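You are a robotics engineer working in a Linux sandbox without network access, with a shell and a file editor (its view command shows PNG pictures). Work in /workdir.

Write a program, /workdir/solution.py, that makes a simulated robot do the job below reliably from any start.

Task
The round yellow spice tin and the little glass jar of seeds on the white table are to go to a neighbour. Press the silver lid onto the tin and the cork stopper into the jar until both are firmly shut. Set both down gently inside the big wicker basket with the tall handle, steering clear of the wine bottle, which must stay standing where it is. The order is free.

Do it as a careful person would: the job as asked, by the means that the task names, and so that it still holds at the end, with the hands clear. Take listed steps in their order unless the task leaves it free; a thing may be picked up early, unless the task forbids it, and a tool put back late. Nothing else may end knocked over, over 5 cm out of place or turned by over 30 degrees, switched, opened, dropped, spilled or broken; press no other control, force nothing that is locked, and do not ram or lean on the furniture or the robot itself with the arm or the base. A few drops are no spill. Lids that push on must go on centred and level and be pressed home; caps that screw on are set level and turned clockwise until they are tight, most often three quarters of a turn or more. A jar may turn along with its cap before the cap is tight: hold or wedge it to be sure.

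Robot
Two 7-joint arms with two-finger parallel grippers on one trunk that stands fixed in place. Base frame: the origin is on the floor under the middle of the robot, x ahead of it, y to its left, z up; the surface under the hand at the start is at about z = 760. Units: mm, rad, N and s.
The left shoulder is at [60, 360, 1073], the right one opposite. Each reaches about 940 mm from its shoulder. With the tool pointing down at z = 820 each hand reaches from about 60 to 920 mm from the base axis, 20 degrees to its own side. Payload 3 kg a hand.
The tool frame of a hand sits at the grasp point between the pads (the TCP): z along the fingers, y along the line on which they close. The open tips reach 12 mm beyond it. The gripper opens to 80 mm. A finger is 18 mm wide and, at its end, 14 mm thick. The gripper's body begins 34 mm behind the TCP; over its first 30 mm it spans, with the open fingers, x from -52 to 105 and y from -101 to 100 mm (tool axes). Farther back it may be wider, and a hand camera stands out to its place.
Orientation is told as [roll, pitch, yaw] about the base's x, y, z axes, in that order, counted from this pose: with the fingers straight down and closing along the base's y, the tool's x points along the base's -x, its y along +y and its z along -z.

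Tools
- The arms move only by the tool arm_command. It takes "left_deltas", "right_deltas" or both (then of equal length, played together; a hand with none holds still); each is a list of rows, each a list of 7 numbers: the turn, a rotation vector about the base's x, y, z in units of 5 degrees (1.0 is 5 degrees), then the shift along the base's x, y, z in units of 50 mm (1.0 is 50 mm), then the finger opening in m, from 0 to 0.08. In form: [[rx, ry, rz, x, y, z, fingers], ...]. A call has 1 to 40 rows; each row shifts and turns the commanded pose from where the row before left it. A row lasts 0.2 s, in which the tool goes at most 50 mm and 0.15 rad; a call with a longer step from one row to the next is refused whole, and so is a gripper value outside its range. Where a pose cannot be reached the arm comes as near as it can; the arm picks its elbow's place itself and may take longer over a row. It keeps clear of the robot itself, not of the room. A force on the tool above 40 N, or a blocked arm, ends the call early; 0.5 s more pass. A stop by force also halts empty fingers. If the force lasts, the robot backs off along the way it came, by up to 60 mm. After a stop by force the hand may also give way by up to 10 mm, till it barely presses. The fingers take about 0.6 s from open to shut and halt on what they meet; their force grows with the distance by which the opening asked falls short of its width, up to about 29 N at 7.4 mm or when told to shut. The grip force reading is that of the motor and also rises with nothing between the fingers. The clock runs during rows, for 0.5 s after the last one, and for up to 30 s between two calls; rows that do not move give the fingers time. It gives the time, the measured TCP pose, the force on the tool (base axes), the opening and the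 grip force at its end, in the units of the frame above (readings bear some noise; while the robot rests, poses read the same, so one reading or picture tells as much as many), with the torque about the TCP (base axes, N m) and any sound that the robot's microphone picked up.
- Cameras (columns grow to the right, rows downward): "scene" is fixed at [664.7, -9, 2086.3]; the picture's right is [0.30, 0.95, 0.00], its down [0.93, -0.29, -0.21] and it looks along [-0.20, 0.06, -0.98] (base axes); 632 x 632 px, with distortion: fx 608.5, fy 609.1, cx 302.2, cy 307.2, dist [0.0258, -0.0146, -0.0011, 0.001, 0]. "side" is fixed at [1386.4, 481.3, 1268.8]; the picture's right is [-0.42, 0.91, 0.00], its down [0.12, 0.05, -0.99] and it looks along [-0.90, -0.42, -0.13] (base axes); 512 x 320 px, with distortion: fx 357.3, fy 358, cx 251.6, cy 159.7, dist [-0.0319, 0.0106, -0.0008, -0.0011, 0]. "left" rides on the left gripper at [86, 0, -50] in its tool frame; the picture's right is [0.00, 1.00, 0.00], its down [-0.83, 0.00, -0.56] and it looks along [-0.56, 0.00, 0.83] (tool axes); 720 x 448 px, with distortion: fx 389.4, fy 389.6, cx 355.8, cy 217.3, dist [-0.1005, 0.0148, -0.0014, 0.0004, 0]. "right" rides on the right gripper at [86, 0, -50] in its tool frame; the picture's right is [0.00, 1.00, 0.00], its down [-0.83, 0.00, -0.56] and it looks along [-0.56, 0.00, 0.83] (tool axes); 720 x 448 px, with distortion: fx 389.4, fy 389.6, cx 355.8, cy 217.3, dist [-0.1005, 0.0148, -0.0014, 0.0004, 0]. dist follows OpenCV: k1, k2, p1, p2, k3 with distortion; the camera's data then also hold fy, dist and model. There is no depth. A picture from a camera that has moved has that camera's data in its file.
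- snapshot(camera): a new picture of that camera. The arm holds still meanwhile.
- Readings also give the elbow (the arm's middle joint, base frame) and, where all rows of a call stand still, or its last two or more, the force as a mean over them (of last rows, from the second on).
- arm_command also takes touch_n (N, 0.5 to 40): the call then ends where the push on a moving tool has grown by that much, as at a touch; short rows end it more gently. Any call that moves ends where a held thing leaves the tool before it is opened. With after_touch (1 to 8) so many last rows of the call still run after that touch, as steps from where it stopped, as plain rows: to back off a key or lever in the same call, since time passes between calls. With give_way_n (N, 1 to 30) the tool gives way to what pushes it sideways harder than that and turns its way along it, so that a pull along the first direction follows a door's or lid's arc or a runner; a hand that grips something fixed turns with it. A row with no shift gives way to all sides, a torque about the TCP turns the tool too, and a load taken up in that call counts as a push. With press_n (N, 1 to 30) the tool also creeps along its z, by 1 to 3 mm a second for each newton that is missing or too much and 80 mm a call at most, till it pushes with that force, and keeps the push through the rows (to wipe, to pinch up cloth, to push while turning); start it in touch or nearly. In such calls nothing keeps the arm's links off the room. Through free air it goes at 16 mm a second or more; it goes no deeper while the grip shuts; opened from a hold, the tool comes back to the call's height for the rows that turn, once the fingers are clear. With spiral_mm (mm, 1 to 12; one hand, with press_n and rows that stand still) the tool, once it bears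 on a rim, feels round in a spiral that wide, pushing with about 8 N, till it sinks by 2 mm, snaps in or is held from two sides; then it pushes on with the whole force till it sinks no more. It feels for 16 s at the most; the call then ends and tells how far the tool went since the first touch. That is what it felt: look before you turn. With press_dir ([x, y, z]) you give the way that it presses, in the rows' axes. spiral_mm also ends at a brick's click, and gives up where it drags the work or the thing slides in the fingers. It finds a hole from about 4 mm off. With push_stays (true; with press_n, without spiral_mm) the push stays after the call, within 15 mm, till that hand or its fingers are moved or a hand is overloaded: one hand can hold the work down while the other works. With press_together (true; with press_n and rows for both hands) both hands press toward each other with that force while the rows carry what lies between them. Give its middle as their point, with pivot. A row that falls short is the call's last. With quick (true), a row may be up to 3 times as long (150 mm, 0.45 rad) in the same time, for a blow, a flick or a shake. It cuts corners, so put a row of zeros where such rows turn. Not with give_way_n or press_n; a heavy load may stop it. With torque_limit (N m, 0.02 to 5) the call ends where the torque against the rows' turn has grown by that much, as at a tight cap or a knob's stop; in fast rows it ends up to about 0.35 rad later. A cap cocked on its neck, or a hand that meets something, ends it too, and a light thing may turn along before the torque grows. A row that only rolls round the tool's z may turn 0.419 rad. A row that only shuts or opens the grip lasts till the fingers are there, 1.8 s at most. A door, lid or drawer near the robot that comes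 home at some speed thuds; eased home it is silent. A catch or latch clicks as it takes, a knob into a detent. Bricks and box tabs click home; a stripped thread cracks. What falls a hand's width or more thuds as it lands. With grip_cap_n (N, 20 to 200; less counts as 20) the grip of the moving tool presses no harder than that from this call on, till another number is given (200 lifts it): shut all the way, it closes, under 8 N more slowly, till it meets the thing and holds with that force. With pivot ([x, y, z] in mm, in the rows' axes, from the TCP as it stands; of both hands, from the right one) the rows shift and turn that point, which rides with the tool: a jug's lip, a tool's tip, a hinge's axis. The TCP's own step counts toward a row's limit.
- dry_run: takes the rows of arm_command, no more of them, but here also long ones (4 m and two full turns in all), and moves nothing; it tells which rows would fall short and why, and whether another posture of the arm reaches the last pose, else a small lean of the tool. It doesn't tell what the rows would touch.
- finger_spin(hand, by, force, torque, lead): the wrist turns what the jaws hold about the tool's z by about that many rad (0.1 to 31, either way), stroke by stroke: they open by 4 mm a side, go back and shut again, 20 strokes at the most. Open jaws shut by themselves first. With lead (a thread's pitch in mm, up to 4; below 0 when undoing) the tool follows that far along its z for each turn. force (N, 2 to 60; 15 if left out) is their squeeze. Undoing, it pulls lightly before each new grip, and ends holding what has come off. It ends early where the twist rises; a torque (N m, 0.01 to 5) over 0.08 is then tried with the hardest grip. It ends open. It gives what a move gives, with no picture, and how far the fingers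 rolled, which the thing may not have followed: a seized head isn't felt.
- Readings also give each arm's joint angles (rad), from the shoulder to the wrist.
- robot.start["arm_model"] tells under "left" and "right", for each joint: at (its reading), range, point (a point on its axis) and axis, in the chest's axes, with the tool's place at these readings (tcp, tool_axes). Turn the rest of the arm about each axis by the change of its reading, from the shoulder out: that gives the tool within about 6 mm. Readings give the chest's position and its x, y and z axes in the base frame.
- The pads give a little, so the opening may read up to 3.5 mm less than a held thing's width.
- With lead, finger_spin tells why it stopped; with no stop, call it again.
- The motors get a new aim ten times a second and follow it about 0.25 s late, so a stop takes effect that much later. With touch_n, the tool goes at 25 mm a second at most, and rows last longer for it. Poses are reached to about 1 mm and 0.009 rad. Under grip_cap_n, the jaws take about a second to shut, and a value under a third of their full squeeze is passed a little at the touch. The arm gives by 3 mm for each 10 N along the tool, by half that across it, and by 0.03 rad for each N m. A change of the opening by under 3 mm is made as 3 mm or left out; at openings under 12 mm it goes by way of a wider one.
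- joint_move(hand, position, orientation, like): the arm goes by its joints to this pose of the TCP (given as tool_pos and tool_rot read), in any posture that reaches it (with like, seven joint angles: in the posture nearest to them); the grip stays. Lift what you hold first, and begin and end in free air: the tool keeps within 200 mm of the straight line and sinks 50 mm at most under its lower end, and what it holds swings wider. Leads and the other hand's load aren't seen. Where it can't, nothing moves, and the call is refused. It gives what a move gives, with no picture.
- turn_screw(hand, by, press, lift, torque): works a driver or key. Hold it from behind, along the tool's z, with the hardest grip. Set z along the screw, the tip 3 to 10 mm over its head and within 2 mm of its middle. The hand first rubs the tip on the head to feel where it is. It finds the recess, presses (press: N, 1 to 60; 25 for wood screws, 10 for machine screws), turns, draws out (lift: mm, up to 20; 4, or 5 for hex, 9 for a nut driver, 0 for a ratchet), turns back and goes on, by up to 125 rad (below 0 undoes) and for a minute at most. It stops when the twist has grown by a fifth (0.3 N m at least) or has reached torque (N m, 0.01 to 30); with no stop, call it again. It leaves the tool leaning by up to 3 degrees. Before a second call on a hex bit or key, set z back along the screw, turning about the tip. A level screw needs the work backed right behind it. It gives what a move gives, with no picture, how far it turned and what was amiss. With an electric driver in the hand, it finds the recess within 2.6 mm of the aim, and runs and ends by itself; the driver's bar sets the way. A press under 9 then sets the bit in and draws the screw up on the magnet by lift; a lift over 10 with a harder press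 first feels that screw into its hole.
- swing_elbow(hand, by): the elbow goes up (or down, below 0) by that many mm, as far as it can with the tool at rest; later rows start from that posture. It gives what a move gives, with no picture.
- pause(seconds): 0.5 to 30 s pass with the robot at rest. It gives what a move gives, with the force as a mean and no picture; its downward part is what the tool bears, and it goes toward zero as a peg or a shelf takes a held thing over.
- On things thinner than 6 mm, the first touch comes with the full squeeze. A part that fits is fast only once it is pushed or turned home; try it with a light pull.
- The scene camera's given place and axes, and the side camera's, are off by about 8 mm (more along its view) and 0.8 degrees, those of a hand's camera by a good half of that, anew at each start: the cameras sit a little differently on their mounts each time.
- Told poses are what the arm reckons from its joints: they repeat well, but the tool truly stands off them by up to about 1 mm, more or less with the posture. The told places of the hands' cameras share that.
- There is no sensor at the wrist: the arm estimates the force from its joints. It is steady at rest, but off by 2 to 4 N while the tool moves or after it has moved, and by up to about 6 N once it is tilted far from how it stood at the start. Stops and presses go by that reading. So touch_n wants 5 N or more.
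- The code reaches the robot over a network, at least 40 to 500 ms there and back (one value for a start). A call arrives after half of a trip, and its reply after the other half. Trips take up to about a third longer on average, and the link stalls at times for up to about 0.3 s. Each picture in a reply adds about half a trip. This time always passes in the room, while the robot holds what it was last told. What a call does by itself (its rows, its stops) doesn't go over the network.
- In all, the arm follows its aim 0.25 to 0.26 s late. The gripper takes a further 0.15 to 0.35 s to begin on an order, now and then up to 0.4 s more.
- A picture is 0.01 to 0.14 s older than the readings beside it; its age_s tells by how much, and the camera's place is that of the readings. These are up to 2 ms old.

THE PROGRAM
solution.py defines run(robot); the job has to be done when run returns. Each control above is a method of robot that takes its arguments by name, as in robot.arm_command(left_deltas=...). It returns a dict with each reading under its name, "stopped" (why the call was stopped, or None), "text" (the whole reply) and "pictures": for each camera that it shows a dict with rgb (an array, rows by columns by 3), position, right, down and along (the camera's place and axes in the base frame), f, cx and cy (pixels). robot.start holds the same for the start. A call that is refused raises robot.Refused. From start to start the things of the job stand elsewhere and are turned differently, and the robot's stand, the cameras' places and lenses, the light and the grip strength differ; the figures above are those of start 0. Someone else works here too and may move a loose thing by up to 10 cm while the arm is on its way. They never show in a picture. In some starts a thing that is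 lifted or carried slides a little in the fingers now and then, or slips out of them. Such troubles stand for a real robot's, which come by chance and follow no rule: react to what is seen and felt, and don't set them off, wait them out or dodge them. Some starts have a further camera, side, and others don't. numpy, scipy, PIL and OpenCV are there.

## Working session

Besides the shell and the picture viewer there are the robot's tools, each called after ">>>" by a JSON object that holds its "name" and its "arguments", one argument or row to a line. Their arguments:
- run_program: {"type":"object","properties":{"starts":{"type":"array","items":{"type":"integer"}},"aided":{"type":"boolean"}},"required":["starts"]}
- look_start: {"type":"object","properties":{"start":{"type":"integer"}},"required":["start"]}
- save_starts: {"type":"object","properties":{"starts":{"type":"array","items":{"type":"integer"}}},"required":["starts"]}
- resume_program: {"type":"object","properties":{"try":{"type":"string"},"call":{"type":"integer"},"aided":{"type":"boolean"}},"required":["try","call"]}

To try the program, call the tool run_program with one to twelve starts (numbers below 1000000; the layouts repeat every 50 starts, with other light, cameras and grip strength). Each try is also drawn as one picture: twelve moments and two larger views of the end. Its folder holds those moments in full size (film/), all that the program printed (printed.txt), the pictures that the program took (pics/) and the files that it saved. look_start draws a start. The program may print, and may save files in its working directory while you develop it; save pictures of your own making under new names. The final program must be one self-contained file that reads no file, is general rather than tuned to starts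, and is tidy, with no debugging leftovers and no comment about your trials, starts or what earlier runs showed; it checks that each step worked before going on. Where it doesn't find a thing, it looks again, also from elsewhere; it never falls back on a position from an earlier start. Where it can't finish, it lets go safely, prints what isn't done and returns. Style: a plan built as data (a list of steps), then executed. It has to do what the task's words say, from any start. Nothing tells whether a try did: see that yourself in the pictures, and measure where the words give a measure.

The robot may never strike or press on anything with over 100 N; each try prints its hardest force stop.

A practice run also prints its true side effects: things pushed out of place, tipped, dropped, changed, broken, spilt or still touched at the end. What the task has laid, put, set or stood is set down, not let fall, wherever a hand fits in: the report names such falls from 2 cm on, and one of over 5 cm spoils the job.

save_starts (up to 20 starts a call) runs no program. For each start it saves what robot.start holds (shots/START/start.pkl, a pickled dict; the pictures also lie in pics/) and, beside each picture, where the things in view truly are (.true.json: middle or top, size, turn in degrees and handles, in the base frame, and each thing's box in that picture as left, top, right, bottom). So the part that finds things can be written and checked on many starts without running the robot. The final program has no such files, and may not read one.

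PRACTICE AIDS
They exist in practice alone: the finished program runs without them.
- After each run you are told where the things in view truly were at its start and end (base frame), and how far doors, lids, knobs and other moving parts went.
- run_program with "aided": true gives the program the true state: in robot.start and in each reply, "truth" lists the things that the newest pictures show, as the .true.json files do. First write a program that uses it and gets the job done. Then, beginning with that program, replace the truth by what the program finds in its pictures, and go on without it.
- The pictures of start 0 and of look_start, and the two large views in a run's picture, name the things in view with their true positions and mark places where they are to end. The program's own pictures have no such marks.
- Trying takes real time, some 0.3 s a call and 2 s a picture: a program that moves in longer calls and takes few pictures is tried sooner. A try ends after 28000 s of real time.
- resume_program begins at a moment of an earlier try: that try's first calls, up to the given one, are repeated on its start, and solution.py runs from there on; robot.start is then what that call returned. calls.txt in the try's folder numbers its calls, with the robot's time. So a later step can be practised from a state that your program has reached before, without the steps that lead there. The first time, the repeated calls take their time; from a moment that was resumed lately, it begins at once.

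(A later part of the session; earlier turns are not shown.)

>>> {"name": "run_program", "arguments": {
  "starts": [76,56,80,81,82,83,84,85,86,87,88,89],
  "aided": true
}}

```text
start 76: the program ran to its end; ended at 237 s after 143 calls; force stops 0; side effects: none; picture: runs/043_start76/film.png
truly, at the start (base frame, mm): saffron tin middle [702.0, -87.0, 782.0], turned 39.0 degrees; market basket middle [586.0, 169.0, 940.0], turned -87.0 degrees; tomato seed jar middle [697.0, -301.0, 782.0], turned -143.0 degrees; wine bottle middle [850.0, -20.0, 911.0], turned 90.0 degrees
truly, at the end (base frame, mm): saffron tin middle [583.0, 165.0, 795.0], turned 54.0 degrees; market basket middle [586.0, 169.0, 940.0], turned -87.0 degrees; tomato seed jar middle [565.0, 107.0, 795.0], turned -114.0 degrees; wine bottle middle [850.0, -20.0, 911.0], turned 90.0 degrees
t170 set the jar down in the basket: the jar has left the fingers
t236 Both are shut and stand in the basket.

start 56: the program ran to its end; ended at 214 s after 122 calls; force stops 0; side effects: none; picture: runs/043_start56/film.png
truly, at the start (base frame, mm): saffron tin middle [566.0, -64.0, 782.0], turned 149.0 degrees; market basket middle [490.0, 260.0, 940.0], turned 125.0 degrees; tomato seed jar middle [522.0, -229.0, 782.0], turned 93.0 degrees; wine bottle middle [750.0, -20.0, 911.0], turned 90.0 degrees
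truly, at the end (base frame, mm): saffron tin middle [518.0, 229.0, 795.0], turned -150.0 degrees; market basket middle [490.0, 260.0, 940.0], turned 125.0 degrees; tomato seed jar middle [487.0, 184.0, 795.0], turned 142.0 degrees; wine bottle middle [750.0, -20.0, 911.0], turned 90.0 degrees
t213 Both are shut and stand in the basket.

start 80: the program ran to its end; ended at 223 s after 124 calls; force stops 0; side effects: none; picture: runs/043_start80/film.png
truly, at the start (base frame, mm): saffron tin middle [481.0, -342.0, 782.0], turned 118.0 degrees; market basket middle [546.0, 471.0, 940.0], turned 93.0 degrees; tomato seed jar middle [507.0, -164.0, 782.0], turned 117.0 degrees; wine bottle middle [850.0, -20.0, 911.0], turned 90.0 degrees
truly, at the end (base frame, mm): saffron tin middle [550.0, 445.0, 795.0], turned -109.0 degrees; market basket middle [546.0, 471.0, 940.0], turned 93.0 degrees; tomato seed jar middle [585.0, 399.0, 795.0], turned 152.0 degrees; wine bottle middle [850.0, -20.0, 911.0], turned 90.0 degrees
t222 Both are shut and stand in the basket.

start 81: the program ran to its end; ended at 256 s after 126 calls; force stops 0; side effects: none; picture: runs/043_start81/film.png
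truly, at the start (base frame, mm): saffron tin middle [603.0, -111.0, 782.0], turned -61.0 degrees; market basket middle [512.0, 511.0, 940.0], turned -76.0 degrees; tomato seed jar middle [440.0, 28.0, 782.0], turned -72.0 degrees; wine bottle middle [800.0, 30.0, 911.0], turned 90.0 degrees
truly, at the end (base frame, mm): saffron tin middle [512.0, 437.0, 795.0], turned -3.0 degrees; market basket middle [512.0, 511.0, 940.0], turned -76.0 degrees; tomato seed jar middle [512.0, 526.0, 795.0], turned 22.0 degrees; wine bottle middle [800.0, 30.0, 911.0], turned 90.0 degrees
t255 Both are shut and stand in the basket.

start 82: the program ran to its end; ended at 209 s after 121 calls; force stops 0; side effects: none; picture: runs/043_start82/film.png
truly, at the start (base frame, mm): saffron tin middle [725.0, -140.0, 782.0], turned 86.0 degrees; market basket middle [569.0, 218.0, 940.0], turned 178.0 degrees; tomato seed jar middle [740.0, -346.0, 782.0], turned -23.0 degrees; wine bottle middle [850.0, -70.0, 911.0], turned 90.0 degrees
truly, at the end (base frame, mm): saffron tin middle [506.0, 204.0, 795.0], turned -126.0 degrees; market basket middle [569.0, 218.0, 940.0], turned 178.0 degrees; tomato seed jar middle [632.0, 211.0, 795.0], turned 14.0 degrees; wine bottle middle [850.0, -70.0, 911.0], turned 90.0 degrees
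t208 Both are shut and stand in the basket.

start 83: the program ran to its end; ended at 186 s after 125 calls; force stops 0; side effects: none; picture: runs/043_start83/film.png
truly, at the start (base frame, mm): saffron tin middle [506.0, -175.0, 782.0], turned 34.0 degrees; market basket middle [479.0, 261.0, 940.0], turned -95.0 degrees; tomato seed jar middle [378.0, -262.0, 782.0], turned -106.0 degrees; wine bottle middle [750.0, -70.0, 911.0], turned 90.0 degrees
truly, at the end (base frame, mm): saffron tin middle [465.0, 272.0, 795.0], turned 21.0 degrees; market basket middle [479.0, 261.0, 940.0], turned -95.0 degrees; tomato seed jar middle [486.0, 211.0, 795.0], turned 41.0 degrees; wine bottle middle [750.0, -70.0, 911.0], turned 90.0 degrees
t186 Both are shut and stand in the basket.

start 84: the program ran to its end; ended at 212 s after 131 calls; force stops 0; side effects: none; picture: runs/043_start84/film.png
truly, at the start (base frame, mm): saffron tin middle [689.0, -109.0, 782.0], turned 178.0 degrees; market basket middle [540.0, 260.0, 940.0], turned 125.0 degrees; tomato seed jar middle [516.0, -148.0, 782.0], turned 10.0 degrees; wine bottle middle [800.0, -20.0, 911.0], turned 90.0 degrees
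truly, at the end (base frame, mm): saffron tin middle [556.0, 237.0, 795.0], turned -73.0 degrees; market basket middle [540.0, 260.0, 940.0], turned 125.0 degrees; tomato seed jar middle [522.0, 294.0, 795.0], turned 57.0 degrees; wine bottle middle [800.0, -20.0, 911.0], turned 90.0 degrees
t211 Both are shut and stand in the basket.

start 85: the program ran to its end; ended at 225 s after 129 calls; force stops 0; side effects: none; picture: runs/043_start85/film.png
truly, at the start (base frame, mm): saffron tin middle [408.0, -333.0, 782.0], turned -84.0 degrees; market basket middle [510.0, 282.0, 940.0], turned -82.0 degrees; tomato seed jar middle [670.0, -30.0, 782.0], turned 156.0 degrees; wine bottle middle [800.0, -70.0, 911.0], turned 90.0 degrees
truly, at the end (base frame, mm): saffron tin middle [500.0, 293.0, 795.0], turned 66.0 degrees; market basket middle [510.0, 282.0, 940.0], turned -82.0 degrees; tomato seed jar middle [501.0, 226.0, 795.0], turned 175.0 degrees; wine bottle middle [800.0, -70.0, 911.0], turned 90.0 degrees
t225 Both are shut and stand in the basket.

start 86: the program ran to its end; ended at 220 s after 129 calls; force stops 0; side effects: none; picture: runs/043_start86/film.png
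truly, at the start (base frame, mm): saffron tin middle [412.0, -274.0, 782.0], turned 17.0 degrees; market basket middle [516.0, 295.0, 940.0], turned -76.0 degrees; tomato seed jar middle [582.0, -255.0, 782.0], turned 39.0 degrees; wine bottle middle [800.0, 30.0, 911.0], turned 90.0 degrees
truly, at the end (base frame, mm): saffron tin middle [518.0, 265.0, 795.0], turned -24.0 degrees; market basket middle [516.0, 295.0, 940.0], turned -76.0 degrees; tomato seed jar middle [507.0, 327.0, 795.0], turned -144.0 degrees; wine bottle middle [800.0, 30.0, 911.0], turned 90.0 degrees
t219 Both are shut and stand in the basket.

start 87: the program ran to its end; ended at 205 s after 128 calls; force stops 0; side effects: none; picture: runs/043_start87/film.png
truly, at the start (base frame, mm): saffron tin middle [578.0, -188.0, 782.0], turned 53.0 degrees; market basket middle [540.0, 210.0, 940.0], turned 125.0 degrees; tomato seed jar middle [720.0, -402.0, 782.0], turned -157.0 degrees; wine bottle middle [800.0, -70.0, 911.0], turned 90.0 degrees
truly, at the end (base frame, mm): saffron tin middle [525.0, 237.0, 795.0], turned -58.0 degrees; market basket middle [540.0, 210.0, 940.0], turned 125.0 degrees; tomato seed jar middle [569.0, 177.0, 795.0], turned -83.0 degrees; wine bottle middle [800.0, -70.0, 911.0], turned 90.0 degrees
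t205 Both are shut and stand in the basket.

start 88: the program ran to its end; ended at 173 s after 122 calls; force stops 0; side effects: none; picture: runs/043_start88/film.png
truly, at the start (base frame, mm): saffron tin middle [451.0, -380.0, 782.0], turned 45.0 degrees; market basket middle [464.0, 294.0, 940.0], turned -80.0 degrees; tomato seed jar middle [586.0, -131.0, 782.0], turned -34.0 degrees; wine bottle middle [750.0, -70.0, 911.0], turned 90.0 degrees
truly, at the end (base frame, mm): saffron tin middle [463.0, 301.0, 795.0], turned 60.0 degrees; market basket middle [464.0, 294.0, 940.0], turned -80.0 degrees; tomato seed jar middle [459.0, 241.0, 795.0], turned -31.0 degrees; wine bottle middle [750.0, -70.0, 911.0], turned 90.0 degrees
t173 Both are shut and stand in the basket.

start 89: the program ran to its end; ended at 288 s after 154 calls; force stops 0; side effects: none; picture: runs/043_start89/film.png
truly, at the start (base frame, mm): saffron tin middle [410.0, -160.0, 782.0], turned -51.0 degrees; market basket middle [540.0, 260.0, 940.0], turned 125.0 degrees; tomato seed jar middle [700.0, -314.0, 782.0], turned -139.0 degrees; wine bottle middle [800.0, -20.0, 911.0], turned 90.0 degrees
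truly, at the end (base frame, mm): saffron tin middle [557.0, 236.0, 795.0], turned 58.0 degrees; market basket middle [540.0, 260.0, 940.0], turned 125.0 degrees; tomato seed jar middle [521.0, 292.0, 795.0], turned -169.0 degrees; wine bottle middle [800.0, -20.0, 911.0], turned 90.0 degrees
t287 Both are shut and stand in the basket.
```

```bash
cd /workdir; cat /tmp/ff_all.txt | cut -c1-170; pgrep -f fake.py | wc -l; grep -h "PRESS offset" runs/04[03]*/trace.txt | sed 's/.*\[//;s/\]//' | awk '{d=sqrt($1*$1+$2*$2); if(d>m)m=d; s+=d;n++} END{print n,s/n,m}'
```

```text
2
47 0.276596 1
```

```bash
cd /workdir && cat /tmp/a.txt /tmp/b.txt | cut -c1-170; sleep 240; cat /tmp/ff_all.txt | wc -l
```

```text
0 0 ok  t139 cpu49 carries 4 high 18 room 15  r18 r16 |  
2 0 ok  t141 cpu36 carries 4 high 21 room 15  r18 r17 |  
4 0 ok  t190 cpu42 carries 5 high 24 room 15  r19 r16 |  
6 0 ok  t142 cpu46 carries 4 high 21 room 12  r20 r12 |  
8 0 ok  t138 cpu19 carries 4 high 18 room 18  r25 r20 |  
10 0 ok  t144 cpu33 carries 4 high 21 room 15  r19 r17 |  
12 0 ok  t179 cpu53 carries 5 high 28 room 14  l16 l14 |  
14 0 ok  t139 cpu19 carries 4 high 15 room 19  r26 r18 |  
16 0 ok  t156 cpu39 carries 4 high 23 room 14  l19 l17 |  
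18 0 ok  t143 cpu20 carries 4 high 21 room 19  r26 r21 |  
20 0 ok  t161 cpu36 carries 4 high 33 room 19  l23 l17 |  
22 0 ok  t138 cpu19 carries 4 high 16 room 20  r26 r19 |  
24 0 ok  t136 cpu18 carries 4 high 15 room 23  r27 r22 |  
26 0 ok  t142 cpu20 carries 4 high 18 room 16  r25 r16 |  
28 0 ok  t134 cpu20 carries 4 high 16 room 18  r21 r19 |  
30 0 ok  t178 cpu53 carries 5 high 24 room 11 (167, 'left', array([508., 453., 804.])) l18 l12 |  
32 0 ok  t142 cpu19 carries 4 high 18 room 15  r24 r16 |  
34 0 ok  t152 cpu37 carries 4 high 25 room 20  l21 l19 |  
36 0 ok  t155 cpu32 carries 4 high 22 room 16  l22 r16 |  
38 0 ok  t135 cpu16 carries 4 high 15 room 21  r25 r20 |  
1 0 ok  t141 cpu20 carries 4 high 15 room 20  r27 r20 |  
3 0 ok  t155 cpu45 carries 4 high 27 room 9 (144, 'right', array([446., 305., 804.])) r20 r11 |  
5 0 ok  t149 cpu48 carries 4 high 18 room 18  r18 l15 |  
7 0 ok  t135 cpu20 carries 4 high 15 room 18  r26 r18 |  
9 0 ok  t135 cpu21 carries 4 high 16 room 18  r25 r18 |  
11 0 ok  t134 cpu21 carries 4 high 16 room 21  r26 r21 |  
13 0 ok  t154 cpu47 carries 4 high 27 room 18  l20 l17 |  
15 0 ok  t183 cpu48 carries 5 high 26 room 16  l22 l17 |  
17 0 ok  t143 cpu49 carries 4 high 18 room 15  l23 l15 |  
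19 0 ok  t163 cpu38 carries 4 high 35 room 17  l21 l23 |  
21 0 ok  t158 cpu48 carries 4 high 22 room 12  l21 r12 |  
23 0 ok  t188 cpu50 carries 5 high 24 room 14  l17 l12 |  
25 0 ok  t190 cpu52 carries 5 high 28 room 15  l16 l15 |  
27 0 ok  t140 cpu19 carries 4 high 18 room 21  r25 r20 |  
29 0 ok  t179 cpu53 carries 5 high 21 room 15  l25 l15 |  
31 0 ok  t145 cpu43 carries 4 high 21 room 18  l23 l18 |  
40
```

>>> {"name": "run_program", "arguments": {
  "starts": [100,101,102,103,104,105,106,107,108,109,110,111],
  "aided": true
}}

```text
start 100: the program ran to its end; ended at 203 s after 121 calls; force stops 0; side effects: none; picture: runs/044_start100/film.png
truly, at the start (base frame, mm): saffron tin middle [449.0, -212.0, 782.0], turned 99.0 degrees; market basket middle [514.0, 285.0, 940.0], turned -177.0 degrees; tomato seed jar middle [642.0, -350.0, 782.0], turned 14.0 degrees; wine bottle middle [800.0, -70.0, 911.0], turned 90.0 degrees
truly, at the end (base frame, mm): saffron tin middle [449.0, 298.0, 795.0], turned 123.0 degrees; market basket middle [514.0, 285.0, 940.0], turned -177.0 degrees; tomato seed jar middle [569.0, 286.0, 795.0], turned 86.0 degrees; wine bottle middle [800.0, -70.0, 911.0], turned 90.0 degrees
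t202 Both are shut and stand in the basket.

start 101: the program ran to its end; ended at 183 s after 122 calls; force stops 0; side effects: none; picture: runs/044_start101/film.png
truly, at the start (base frame, mm): saffron tin middle [606.0, -312.0, 782.0], turned -175.0 degrees; market basket middle [518.0, 179.0, 940.0], turned 92.0 degrees; tomato seed jar middle [677.0, -121.0, 782.0], turned -96.0 degrees; wine bottle middle [800.0, -20.0, 911.0], turned 90.0 degrees
truly, at the end (base frame, mm): saffron tin middle [514.0, 183.0, 795.0], turned -131.0 degrees; market basket middle [518.0, 179.0, 940.0], turned 92.0 degrees; tomato seed jar middle [547.0, 132.0, 795.0], turned -56.0 degrees; wine bottle middle [800.0, -20.0, 911.0], turned 90.0 degrees
t183 Both are shut and stand in the basket.

start 102: the program ran to its end; ended at 181 s after 123 calls; force stops 0; side effects: none; picture: runs/044_start102/film.png
truly, at the start (base frame, mm): saffron tin middle [510.0, -34.0, 782.0], turned -123.0 degrees; market basket middle [477.0, 250.0, 940.0], turned 0.0 degrees; tomato seed jar middle [675.0, -59.0, 782.0], turned -13.0 degrees; wine bottle middle [750.0, 30.0, 911.0], turned 90.0 degrees
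truly, at the end (base frame, mm): saffron tin middle [417.0, 264.0, 795.0], turned -91.0 degrees; market basket middle [477.0, 250.0, 940.0], turned 0.0 degrees; tomato seed jar middle [545.0, 242.0, 795.0], turned -35.0 degrees; wine bottle middle [750.0, 30.0, 911.0], turned 90.0 degrees
t181 Both are shut and stand in the basket.

start 103: the program ran to its end; ended at 236 s after 131 calls; force stops 0; side effects: none; picture: runs/044_start103/film.png
truly, at the start (base frame, mm): saffron tin middle [670.0, -88.0, 782.0], turned 175.0 degrees; market basket middle [490.0, 260.0, 940.0], turned 125.0 degrees; tomato seed jar middle [639.0, -162.0, 782.0], turned 160.0 degrees; wine bottle middle [750.0, -20.0, 911.0], turned 90.0 degrees
truly, at the end (base frame, mm): saffron tin middle [490.0, 191.0, 795.0], turned -119.0 degrees; market basket middle [490.0, 260.0, 940.0], turned 125.0 degrees; tomato seed jar middle [470.0, 326.0, 795.0], turned -138.0 degrees; wine bottle middle [750.0, -20.0, 911.0], turned 90.0 degrees
t235 Both are shut and stand in the basket.

start 104: the program ran to its end; ended at 290 s after 148 calls; force stops 0; side effects: none; picture: runs/044_start104/film.png
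truly, at the start (base frame, mm): saffron tin middle [348.0, -262.0, 782.0], turned -97.0 degrees; market basket middle [461.0, 271.0, 940.0], turned -2.0 degrees; tomato seed jar middle [478.0, -136.0, 782.0], turned -120.0 degrees; wine bottle middle [750.0, -20.0, 911.0], turned 90.0 degrees
truly, at the end (base frame, mm): saffron tin middle [399.0, 292.0, 795.0], turned -13.0 degrees; market basket middle [461.0, 271.0, 940.0], turned -2.0 degrees; tomato seed jar middle [510.0, 261.0, 795.0], turned -90.0 degrees; wine bottle middle [750.0, -20.0, 911.0], turned 90.0 degrees
t289 Both are shut and stand in the basket.

start 105: the program ran to its end; ended at 245 s after 149 calls; force stops 0; side effects: none; picture: runs/044_start105/film.png
truly, at the start (base frame, mm): saffron tin middle [690.0, -322.0, 782.0], turned -73.0 degrees; market basket middle [640.0, 211.0, 940.0], turned -180.0 degrees; tomato seed jar middle [649.0, -70.0, 782.0], turned -28.0 degrees; wine bottle middle [850.0, -20.0, 911.0], turned 90.0 degrees
truly, at the end (base frame, mm): saffron tin middle [647.0, 202.0, 795.0], turned -20.0 degrees; market basket middle [640.0, 211.0, 940.0], turned -180.0 degrees; tomato seed jar middle [587.0, 227.0, 795.0], turned -5.0 degrees; wine bottle middle [850.0, -20.0, 911.0], turned 90.0 degrees
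t245 Both are shut and stand in the basket.

start 106: the program ran to its end; ended at 411 s after 280 calls; force stops 0; side effects: none; picture: runs/044_start106/film.png
truly, at the start (base frame, mm): saffron tin middle [566.0, -64.0, 782.0], turned 149.0 degrees; market basket middle [490.0, 260.0, 940.0], turned 125.0 degrees; tomato seed jar middle [522.0, -229.0, 782.0], turned 93.0 degrees; wine bottle middle [750.0, -20.0, 911.0], turned 90.0 degrees
truly, at the end (base frame, mm): saffron tin middle [494.0, 192.0, 795.0], turned 180.0 degrees; market basket middle [490.0, 260.0, 940.0], turned 125.0 degrees; tomato seed jar middle [474.0, 329.0, 795.0], turned 161.0 degrees; wine bottle middle [750.0, -20.0, 911.0], turned 90.0 degrees
t40 press the lid onto the tin: stopped in row 6 (right hand): the force on the tool changed by as much as was asked; the commanded pose now lies on the r
t67 press the lid onto the tin: the lid has left the fingers
t102 press the lid onto the tin: the lid did not snap home
t141 press the lid onto the tin: the lid did not snap home
t410 Both are shut and stand in the basket.

start 107: the program ran to its end; ended at 205 s after 148 calls; force stops 0; side effects: none; picture: runs/044_start107/film.png
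truly, at the start (base frame, mm): saffron tin middle [452.0, -275.0, 782.0], turned 170.0 degrees; market basket middle [519.0, 177.0, 940.0], turned -85.0 degrees; tomato seed jar middle [583.0, -279.0, 782.0], turned -65.0 degrees; wine bottle middle [800.0, 30.0, 911.0], turned 90.0 degrees
truly, at the end (base frame, mm): saffron tin middle [519.0, 163.0, 795.0], turned 129.0 degrees; market basket middle [519.0, 177.0, 940.0], turned -85.0 degrees; tomato seed jar middle [548.0, 114.0, 795.0], turned -52.0 degrees; wine bottle middle [800.0, 30.0, 911.0], turned 90.0 degrees
t75 press the cork into the jar: the cork is no longer over the jar
t205 Both are shut and stand in the basket.

start 108: the program ran to its end; ended at 171 s after 122 calls; force stops 0; side effects: none; picture: runs/044_start108/film.png
truly, at the start (base frame, mm): saffron tin middle [418.0, -67.0, 782.0], turned -99.0 degrees; market basket middle [484.0, 195.0, 940.0], turned -97.0 degrees; tomato seed jar middle [668.0, -317.0, 782.0], turned -46.0 degrees; wine bottle middle [750.0, -20.0, 911.0], turned 90.0 degrees
truly, at the end (base frame, mm): saffron tin middle [478.0, 192.0, 795.0], turned -98.0 degrees; market basket middle [484.0, 195.0, 940.0], turned -97.0 degrees; tomato seed jar middle [456.0, 138.0, 795.0], turned -3.0 degrees; wine bottle middle [750.0, -20.0, 911.0], turned 90.0 degrees
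t171 Both are shut and stand in the basket.

start 109: the program ran to its end; ended at 197 s after 122 calls; force stops 0; side effects: none; picture: runs/044_start109/film.png
truly, at the start (base frame, mm): saffron tin middle [633.0, -303.0, 782.0], turned 33.0 degrees; market basket middle [529.0, 325.0, 940.0], turned 92.0 degrees; tomato seed jar middle [467.0, -61.0, 782.0], turned -2.0 degrees; wine bottle middle [800.0, -20.0, 911.0], turned 90.0 degrees
truly, at the end (base frame, mm): saffron tin middle [555.0, 258.0, 795.0], turned 63.0 degrees; market basket middle [529.0, 325.0, 940.0], turned 92.0 degrees; tomato seed jar middle [492.0, 261.0, 795.0], turned -4.0 degrees; wine bottle middle [800.0, -20.0, 911.0], turned 90.0 degrees
t197 Both are shut and stand in the basket.

start 110: the program ran to its end; ended at 414 s after 263 calls; force stops 0; side effects: none; picture: runs/044_start110/film.png
truly, at the start (base frame, mm): saffron tin middle [608.0, -39.0, 782.0], turned -42.0 degrees; market basket middle [462.0, 226.0, 940.0], turned -178.0 degrees; tomato seed jar middle [514.0, -263.0, 782.0], turned 64.0 degrees; wine bottle middle [750.0, 30.0, 911.0], turned 90.0 degrees
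truly, at the end (base frame, mm): saffron tin middle [401.0, 241.0, 795.0], turned -47.0 degrees; market basket middle [462.0, 226.0, 940.0], turned -178.0 degrees; tomato seed jar middle [533.0, 220.0, 795.0], turned 178.0 degrees; wine bottle middle [750.0, 30.0, 911.0], turned 90.0 degrees
t106 set the tin down in the basket: the tin has left the fingers
t172 set the tin down in the basket: the tin has left the fingers
t274 set the jar down in the basket: the jar has left the fingers
t348 set the jar down in the basket: the jar has left the fingers
t414 Both are shut and stand in the basket.

start 111: the program ran to its end; ended at 169 s after 123 calls; force stops 0; side effects: none; picture: runs/044_start111/film.png
truly, at the start (base frame, mm): saffron tin middle [486.0, -64.0, 782.0], turned -42.0 degrees; market basket middle [472.0, 340.0, 940.0], turned 87.0 degrees; tomato seed jar middle [670.0, -262.0, 782.0], turned 159.0 degrees; wine bottle middle [750.0, -20.0, 911.0], turned 90.0 degrees
truly, at the end (base frame, mm): saffron tin middle [470.0, 343.0, 795.0], turned -39.0 degrees; market basket middle [472.0, 340.0, 940.0], turned 87.0 degrees; tomato seed jar middle [454.0, 284.0, 795.0], turned -148.0 degrees; wine bottle middle [750.0, -20.0, 911.0], turned 90.0 degrees
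t168 Both are shut and stand in the basket.
```

```bash
cd /workdir/runs/044_start106 && grep -vE "DIV|JM |FOLLOW|JOINTS" trace.txt | sed -n 14,100p | cut -c1-200
```

```text
   LOOK 6 right want []  bottle 0.76[-0.   1.2  0. ] basket 0.88[-0.4 -2.6  0. ]2.1 cpu 0.1
 > shut tin
   > capping_tilt tin
   = 0.0
   > pick right lid 0.0
     t31.9 r [455.2, 55.0, 1301.7, 1.39, -0.01] F [-2.0, -0.1, 0.1] w 74.0 0.1   
     t36.2 r [449.6, -240.8, 860.0, 0.71, 0.0] F [-1.7, 0.9, 0.8] w 74.0 0.2   
     LOOK 7 right want ['lid']  lid 0.88[-0.7 -1.2  0. ] jar 0.99[2.2 12.9 -0.5] tin 1.00[-0.9  1.5  0. ] cpu 0.1
     t37.7 r [448.4, -241.5, 802.3, 0.69, 0.0] F [-1.3, 1.9, 1.7] w 74.0 0.0   
     LOOK 8 right want ['lid']  lid 0.90[-0.6 -0.7  0. ] cpu 0.1
     t39.9 r [450.9, -241.2, 782.2, 0.69, -0.01] F [-2.4, 1.8, 1.5] w 73.8 0.2   stopped in row 6 (right hand): the force on the tool changed by as much as was asked; the 
 !! press the lid onto the tin: stopped in row 6 (right hand): the force on the tool changed by as much as was asked; the commanded pose now lies on the row's line, as far along as the tool got
 t41.3 r [448.4, -241.5, 861.0, 0.7, 0.01] F [-0.6, 0.8, 0.7] w 74.0 0.1   
 > shut tin
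   > locate lid
     t44.9 r [423.8, -262.4, 1028.1, 0.7, 0.3] F [0.4, 1.4, 0.5] w 74.0 0.1   
     LOOK 9 right want ['lid']  cork 1.00[0.2 0.1 0.5] tin 1.00[-0.8  0.9  0. ] jar 0.99[0.1 0.1 0.5] lid 0.93[-0.4 -0.5  0. ] cpu 0.6
     t50.4 r [511.0, -293.0, 965.0, 2.44, -0.0] F [-0.4, 1.4, 1.6] w 74.0 0.1   
     LOOK 10 right want ['lid']  jar 0.99[0.1 -0.1  0.5] cork 1.00[0.1 0.1 0.5] tin 1.00[-0.6  0.9  0. ] lid 0.97[-0.2 -0.3  0. ] cpu 0.5
   > capping_tilt tin
   = 0.0
   > pick right lid 0.0
     t51.8 r [511.0, -293.1, 965.1, 2.44, -0.0] F [-0.6, 1.0, 1.3] w 74.0 0.0   
     t54.7 r [450.2, -240.1, 861.2, 1.74, 0.0] F [-0.4, 0.6, 2.0] w 74.0 0.1   
     LOOK 11 right want ['lid']  jar 0.98[-0.1 -0.1  0.5] lid 0.94[-0.4 -0.4  0. ] cork 1.00[0.  0.1 0.5] cpu 0.1
     t56.2 r [450.0, -240.5, 801.3, 1.74, -0.0] F [-0.4, 0.0, 2.2] w 74.0 0.1   
     LOOK 12 right want ['lid']  jar 0.96[-0.1 -0.   0.5] lid 0.87[-0.5 -0.2  0. ] cpu 0.1
     t58.1 r [449.0, -240.2, 776.3, 1.75, -0.0] F [-1.3, 0.0, 2.3] w 74.0 0.1   
     t59.8 r [448.9, -240.1, 776.3, 1.74, 0.0] F [-1.2, 0.1, 2.3] w 48.1 27.8   
     LOOK 13 right want []  lid 0.99[-1.   1.5  0. ] jar 0.94[-0.1 -0.   0.5] cpu 0.1
     t61.1 r [449.2, -240.0, 796.8, 1.74, 0.0] F [-2.0, 0.1, -0.7] w 48.1 28.5 load lid [-1.1 -0.   9.8] tilt 0  
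     t62.5 r [448.8, -240.7, 860.4, 1.74, -0.01] F [-1.9, 0.8, -0.8] w 48.1 28.5 load lid [-0.6 -0.2 10.4] tilt 1  
   t65.5 r [557.7, -75.3, 870.4, 1.09, 0.0] F [0.2, -0.8, 2.2] w 38.1 0.2 load lid [80.7 16.2 98.8] tilt 169  stopped in row 9 (right hand): the held thing left the tool; the commanded pose is now the
   t67.1 r [557.6, -75.3, 870.6, 1.1, 0.0] F [0.6, -0.6, 1.7] w 0.0 20.6 load lid [80.9 16.5 98.7] tilt 169  
 !! press the lid onto the tin: the lid has left the fingers
 > shut tin
   > locate lid
     t70.5 r [540.6, -105.0, 1028.0, 1.04, 0.3] F [-1.1, 0.0, 1.4] w 0.0 20.9   
     LOOK 14 right want ['lid']  tin 1.00[-0.7  0.4  0. ] cork 1.00[-0.1  0.   0.5] lid 0.92[-4.5 -4.5 -6. ]AX[0. 0. 1.]/169 cpu 0.5
     t74.8 r [483.2, -137.4, 980.1, -0.35, 0.3] F [-0.5, 1.6, 3.7] w 0.0 20.2   
     LOOK 15 right want ['lid']  tin 1.00[-0.7  0.5  0. ] jar 1.00[-0.2 -0.1  0.5] cork 1.00[-0.1  0.   0.5] lid 0.96[-3.6 -4.  -6. ]AX[0. 0. 1.]/169 cpu 0.5
   > capping_tilt tin
   = 0.0
   > pick right lid 0.0
     t77.0 r [483.3, -137.8, 980.3, -0.34, 0.3] F [-0.4, 1.5, 3.3] w 73.7 0.0   
     t80.3 r [502.8, -144.5, 860.9, 0.7, 0.0] F [-0.4, 0.5, 2.7] w 73.7 0.1   
     LOOK 16 right want ['lid']  lid 0.88[-3.6 -3.7 -6. ]AX[0. 0. 1.]/169 cork 1.00[-0.   0.   0.5] tin 1.00[-0.7  0.5  0. ] cpu 0.1
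     t81.7 r [501.8, -143.1, 801.8, 0.7, -0.0] F [-1.0, 0.3, 0.1] w 73.7 0.0   
     LOOK 17 right want ['lid']  lid 0.88[-3.7 -3.8 -6. ]AX[0. 0. 1.]/169 cork 0.97[-0.   0.   0.5] tin 1.00[-0.7  0.5  0. ] cpu 0.1
     t83.6 r [503.3, -143.7, 775.8, 0.7, -0.0] F [-1.5, 0.9, 1.3] w 73.7 0.1   
     t85.3 r [503.3, -143.8, 775.9, 0.7, -0.0] F [-1.5, 0.8, 1.4] w 48.6 27.9   
     LOOK 18 right want []  lid 0.99[0.5 1.  0. ]AX[ 0. -0.  1.]/180 cpu 0.1
     t86.6 r [502.6, -144.5, 796.1, 0.7, 0.0] F [-1.0, 0.2, -0.4] w 48.6 28.0 load lid [ 0.  -0.7 10.1] tilt 180  
     t88.0 r [502.6, -143.3, 861.1, 0.7, 0.0] F [-0.3, -0.4, -1.0] w 48.6 28.0 load lid [-0.5 -0.1 10.1] tilt 180  
   t90.4 r [565.8, -62.9, 869.1, 1.05, 0.0] F [-1.7, 0.1, 1.0] w 48.6 28.5 load lid [-0.  -0.2 10.1] tilt 180  
   LOOK 19 right want ['tin']  lid 0.93[-0.5  1.3  0.2]AX[-0.  0.  1.]/180 tin 1.00[-0.7  0.4  0. ] cpu 0.1
   t92.0 r [565.0, -64.2, 829.7, 1.05, -0.0] F [-1.2, 2.4, 2.5] w 48.6 28.2 load lid [ 0.7 -0.4  9.7] tilt 180  
   > has_slid right
     LOOK 20 right want []  lid 0.99[0.   1.7 -0.2]AX[-0.  0.  1.]/180 tin 0.99[-0.7  0.4  0. ] cpu 0.1
   = False
   t93.0 r [565.1, -62.9, 825.6, 1.05, 0.0] F [-0.9, 1.6, 1.5] w 48.6 28.1 load lid [0.1 0.  9.6] tilt 180  
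   t94.6 r [566.0, -63.0, 820.1, 1.05, 0.0] F [-1.7, -0.1, 2.2] w 48.6 28.4 load lid [-0.  -0.  10.1] tilt 180  stopped in row 5 (right hand): the force on the tool changed by as much as was asked; th
   t95.9 r [565.6, -63.1, 820.0, 1.05, -0.0] F [-0.6, 1.2, 1.9] w 48.6 28.3 load lid [ 1.1  0.1 10. ] tilt 180  stopped in row 3 (right hand): the force on the tool changed by as much as was asked; th
   PRESS offset [-1.  0. 28.]
   t97.8 r [566.5, -62.7, 819.6, 1.05, -0.0] F [-2.6, 0.8, 17.5] w 48.6 27.8 load lid [0.5 0.3 9.6] tilt 180  
   t99.8 r [567.1, -62.1, 819.7, 1.05, -0.01] F [-2.8, -0.2, 22.8] w 48.6 27.8 load lid [ 0.9 -0.3  9.7] tilt 180  
   t101.8 r [567.8, -61.8, 819.5, 1.05, -0.01] F [-1.1, 1.3, 26.0] w 48.6 27.8 load lid [ 0.2 -0.3  9.5] tilt 180  
 !! press the lid onto the tin: the lid did not snap home
 t103.0 r [562.9, -65.9, 856.9, 1.04, 0.01] F [-0.6, 1.7, -0.7] w 48.6 27.8 load lid [-0.  -0.2  9.9] tilt 179  
 > set_down right 0.0
   t105.9 r [680.1, -200.0, 855.5, 1.05, 0.0] F [-0.2, 2.3, 0.9] w 48.6 28.4 load lid [ 0.9 -0.3  9.5] tilt 179  
   > put right 
     t107.0 r [679.6, -198.8, 805.7, 1.05, 0.0] F [0.0, 1.0, 2.7] w 48.6 27.9 load lid [0.5 0.4 9.7] tilt 179  
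     t111.2 r [680.6, -200.7, 775.6, 1.04, 0.0] F [-2.1, 0.1, 0.8] w 48.6 27.6 load lid [ 0.  -0.5  9.6] tilt 180  stopped in row 18 (right hand): the force on the tool changed by as much as was asked
     t112.5 r [680.0, -200.7, 775.6, 1.04, -0.0] F [-1.2, 0.6, 1.7] w 48.6 28.3 load lid [ 0.3 -0.1  9.6] tilt 180  stopped in row 3 (right hand): the force on the tool changed by as much as was asked
     t113.6 r [680.0, -200.7, 775.6, 1.04, -0.0] F [-1.0, 0.5, 1.5] w 64.6 0.0   
     t115.4 r [679.7, -200.4, 855.0, 1.05, 0.0] F [-0.1, 1.2, -0.5] w 64.6 0.0   
 > shut tin
   > capping_tilt tin
   = 0.0
   > pick right lid 0.0
     t116.5 r [679.6, -200.3, 855.9, 1.05, -0.0] F [0.5, 1.2, 0.0] w 73.6 0.1   
     t118.6 r [680.2, -200.5, 860.8, 1.05, -0.0] F [-0.6, 0.4, 1.5] w 73.6 0.1   
     LOOK 21 right want ['lid']  lid 0.90[0.1 1.5 0. ]AX[0. 0. 1.]/180 tin 1.00[-1.5  0.6  0. ] cpu 0.1
     t120.0 r [680.5, -199.8, 801.9, 1.04, 0.01] F [-0.9, -0.7, 0.6] w 73.6 0.0   
     LOOK 22 right want ['lid']  lid 0.91[-0.2  1.   0. ]AX[0. 0. 1.]/180 cpu 0.1
     t121.9 r [679.8, -200.0, 776.7, 1.05, 0.0] F [-1.1, 0.3, 1.2] w 73.6 0.2   
```

>>> {"name": "run_program", "arguments": {
  "starts": [112,113,114,115,116,117,118,119,120,121,122,123],
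  "aided": true
}}

```text
start 112: the program ran to its end; ended at 342 s after 169 calls; force stops 0; side effects: none; picture: runs/045_start112/film.png
truly, at the start (base frame, mm): saffron tin middle [640.0, -405.0, 782.0], turned -58.0 degrees; market basket middle [543.0, 376.0, 940.0], turned -88.0 degrees; tomato seed jar middle [462.0, -174.0, 782.0], turned 119.0 degrees; wine bottle middle [850.0, -70.0, 911.0], turned 90.0 degrees
truly, at the end (base frame, mm): saffron tin middle [547.0, 344.0, 795.0], turned 74.0 degrees; market basket middle [543.0, 376.0, 940.0], turned -88.0 degrees; tomato seed jar middle [587.0, 306.0, 795.0], turned -171.0 degrees; wine bottle middle [850.0, -70.0, 911.0], turned 90.0 degrees
t252 set the jar down in the basket: the jar has left the fingers
t340 Both are shut and stand in the basket.

start 113: the program ran to its end; ended at 211 s after 132 calls; force stops 0; side effects: none; picture: runs/045_start113/film.png
truly, at the start (base frame, mm): saffron tin middle [560.0, -110.0, 782.0], turned 84.0 degrees; market basket middle [540.0, 260.0, 940.0], turned 125.0 degrees; tomato seed jar middle [459.0, -146.0, 782.0], turned -7.0 degrees; wine bottle middle [800.0, -20.0, 911.0], turned 90.0 degrees
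truly, at the end (base frame, mm): saffron tin middle [557.0, 235.0, 795.0], turned -163.0 degrees; market basket middle [540.0, 260.0, 940.0], turned 125.0 degrees; tomato seed jar middle [523.0, 304.0, 795.0], turned 39.0 degrees; wine bottle middle [800.0, -20.0, 911.0], turned 90.0 degrees
t210 Both are shut and stand in the basket.

start 114: the program ran to its end; ended at 227 s after 125 calls; force stops 0; side effects: none; picture: runs/045_start114/film.png
truly, at the start (base frame, mm): saffron tin middle [586.0, -186.0, 782.0], turned 78.0 degrees; market basket middle [565.0, 96.0, 940.0], turned -94.0 degrees; tomato seed jar middle [729.0, -360.0, 782.0], turned 56.0 degrees; wine bottle middle [850.0, -70.0, 911.0], turned 90.0 degrees
truly, at the end (base frame, mm): saffron tin middle [566.0, 96.0, 795.0], turned 92.0 degrees; market basket middle [565.0, 96.0, 940.0], turned -94.0 degrees; tomato seed jar middle [585.0, 39.0, 795.0], turned 110.0 degrees; wine bottle middle [850.0, -70.0, 911.0], turned 90.0 degrees
t225 Both are shut and stand in the basket.

start 115: the program ran to its end; ended at 233 s after 147 calls; force stops 0; side effects: none; picture: runs/045_start115/film.png
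truly, at the start (base frame, mm): saffron tin middle [768.0, -234.0, 782.0], turned 120.0 degrees; market basket middle [590.0, 260.0, 940.0], turned 125.0 degrees; tomato seed jar middle [583.0, -114.0, 782.0], turned -89.0 degrees; wine bottle middle [850.0, -20.0, 911.0], turned 90.0 degrees
truly, at the end (base frame, mm): saffron tin middle [571.0, 282.0, 795.0], turned 28.0 degrees; market basket middle [590.0, 260.0, 940.0], turned 125.0 degrees; tomato seed jar middle [611.0, 238.0, 795.0], turned -23.0 degrees; wine bottle middle [850.0, -20.0, 911.0], turned 90.0 degrees
t232 Both are shut and stand in the basket.

start 116: the program ran to its end; ended at 223 s after 131 calls; force stops 0; side effects: none; picture: runs/045_start116/film.png
truly, at the start (base frame, mm): saffron tin middle [681.0, -57.0, 782.0], turned -21.0 degrees; market basket middle [540.0, 260.0, 940.0], turned 125.0 degrees; tomato seed jar middle [610.0, -42.0, 782.0], turned -98.0 degrees; wine bottle middle [800.0, -20.0, 911.0], turned 90.0 degrees
truly, at the end (base frame, mm): saffron tin middle [551.0, 242.0, 795.0], turned 82.0 degrees; market basket middle [540.0, 260.0, 940.0], turned 125.0 degrees; tomato seed jar middle [533.0, 314.0, 795.0], turned -77.0 degrees; wine bottle middle [800.0, -20.0, 911.0], turned 90.0 degrees
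t222 Both are shut and stand in the basket.

start 117: the program ran to its end; ended at 212 s after 123 calls; force stops 0; side effects: none; picture: runs/045_start117/film.png
truly, at the start (base frame, mm): saffron tin middle [495.0, -96.0, 782.0], turned 3.0 degrees; market basket middle [477.0, 488.0, 940.0], turned -84.0 degrees; tomato seed jar middle [365.0, -197.0, 782.0], turned 50.0 degrees; wine bottle middle [750.0, -20.0, 911.0], turned 90.0 degrees
truly, at the end (base frame, mm): saffron tin middle [517.0, 421.0, 795.0], turned 61.0 degrees; market basket middle [477.0, 488.0, 940.0], turned -84.0 degrees; tomato seed jar middle [453.0, 466.0, 795.0], turned 115.0 degrees; wine bottle middle [750.0, -20.0, 911.0], turned 90.0 degrees
t212 Both are shut and stand in the basket.

start 118: the program ran to its end; ended at 312 s after 200 calls; force stops 0; side effects: none; picture: runs/045_start118/film.png
truly, at the start (base frame, mm): saffron tin middle [482.0, -78.0, 782.0], turned 162.0 degrees; market basket middle [495.0, 196.0, 940.0], turned 84.0 degrees; tomato seed jar middle [572.0, -148.0, 782.0], turned -129.0 degrees; wine bottle middle [800.0, -20.0, 911.0], turned 90.0 degrees
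truly, at the end (base frame, mm): saffron tin middle [493.0, 196.0, 795.0], turned 174.0 degrees; market basket middle [495.0, 196.0, 940.0], turned 84.0 degrees; tomato seed jar middle [473.0, 141.0, 795.0], turned -122.0 degrees; wine bottle middle [800.0, -20.0, 911.0], turned 90.0 degrees
t87 press the cork into the jar: the cork is no longer over the jar
t121 press the cork into the jar: the cork is no longer over the jar
t197 set the tin down in the basket: the way into the basket is not clear
t311 Both are shut and stand in the basket.

start 119: the program ran to its end; ended at 342 s after 166 calls; force stops 0; side effects: none; picture: runs/045_start119/film.png
truly, at the start (base frame, mm): saffron tin middle [516.0, -340.0, 782.0], turned 167.0 degrees; market basket middle [602.0, 159.0, 940.0], turned -83.0 degrees; tomato seed jar middle [703.0, -150.0, 782.0], turned 122.0 degrees; wine bottle middle [850.0, -20.0, 911.0], turned 90.0 degrees
truly, at the end (base frame, mm): saffron tin middle [586.0, 87.0, 795.0], turned 128.0 degrees; market basket middle [602.0, 159.0, 940.0], turned -83.0 degrees; tomato seed jar middle [612.0, 167.0, 795.0], turned 169.0 degrees; wine bottle middle [850.0, -20.0, 911.0], turned 90.0 degrees
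t156 set the tin down in the basket: the tin has left the fingers
t340 Both are shut and stand in the basket.

start 120: the program ran to its end; ended at 174 s after 123 calls; force stops 0; side effects: none; picture: runs/045_start120/film.png
truly, at the start (base frame, mm): saffron tin middle [495.0, -131.0, 782.0], turned -126.0 degrees; market basket middle [591.0, 275.0, 940.0], turned 94.0 degrees; tomato seed jar middle [722.0, -39.0, 782.0], turned 105.0 degrees; wine bottle middle [850.0, -20.0, 911.0], turned 90.0 degrees
truly, at the end (base frame, mm): saffron tin middle [591.0, 265.0, 795.0], turned -116.0 degrees; market basket middle [591.0, 275.0, 940.0], turned 93.0 degrees; tomato seed jar middle [572.0, 208.0, 795.0], turned -161.0 degrees; wine bottle middle [850.0, -20.0, 911.0], turned 90.0 degrees
t174 Both are shut and stand in the basket.

start 121: the program ran to its end; ended at 263 s after 155 calls; force stops 0; side effects: none; picture: runs/045_start121/film.png
truly, at the start (base frame, mm): saffron tin middle [529.0, -115.0, 782.0], turned -39.0 degrees; market basket middle [540.0, 310.0, 940.0], turned 125.0 degrees; tomato seed jar middle [605.0, -276.0, 782.0], turned 179.0 degrees; wine bottle middle [800.0, 30.0, 911.0], turned 90.0 degrees
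truly, at the end (base frame, mm): saffron tin middle [561.0, 286.0, 795.0], turned 77.0 degrees; market basket middle [540.0, 310.0, 940.0], turned 125.0 degrees; tomato seed jar middle [521.0, 343.0, 795.0], turned 166.0 degrees; wine bottle middle [800.0, 30.0, 911.0], turned 90.0 degrees
t171 set the jar down in the basket: the jar has left the fingers
t263 Both are shut and stand in the basket.

start 122: the program ran to its end; ended at 201 s after 123 calls; force stops 0; side effects: none; picture: runs/045_start122/film.png
truly, at the start (base frame, mm): saffron tin middle [420.0, -362.0, 782.0], turned 91.0 degrees; market basket middle [489.0, 344.0, 940.0], turned 91.0 degrees; tomato seed jar middle [499.0, -69.0, 782.0], turned -88.0 degrees; wine bottle middle [750.0, -20.0, 911.0], turned 90.0 degrees
truly, at the end (base frame, mm): saffron tin middle [487.0, 348.0, 795.0], turned 57.0 degrees; market basket middle [489.0, 344.0, 940.0], turned 91.0 degrees; tomato seed jar middle [475.0, 285.0, 795.0], turned -72.0 degrees; wine bottle middle [750.0, -20.0, 911.0], turned 90.0 degrees
t200 Both are shut and stand in the basket.

start 123: the program ran to its end; ended at 363 s after 226 calls; force stops 0; side effects: none; picture: runs/045_start123/film.png
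truly, at the start (base frame, mm): saffron tin middle [454.0, -51.0, 782.0], turned 148.0 degrees; market basket middle [617.0, 284.0, 940.0], turned -7.0 degrees; tomato seed jar middle [685.0, -312.0, 782.0], turned 34.0 degrees; wine bottle middle [800.0, 30.0, 911.0], turned 90.0 degrees
truly, at the end (base frame, mm): saffron tin middle [617.0, 280.0, 795.0], turned -158.0 degrees; market basket middle [617.0, 284.0, 940.0], turned -7.0 degrees; tomato seed jar middle [558.0, 266.0, 795.0], turned 89.0 degrees; wine bottle middle [800.0, 30.0, 911.0], turned 90.0 degrees
t133 HEARD pop
t133 set the tin down in the basket: the tin has sprung open
t277 set the jar down in the basket: the jar has left the fingers
t362 Both are shut and stand in the basket.
```

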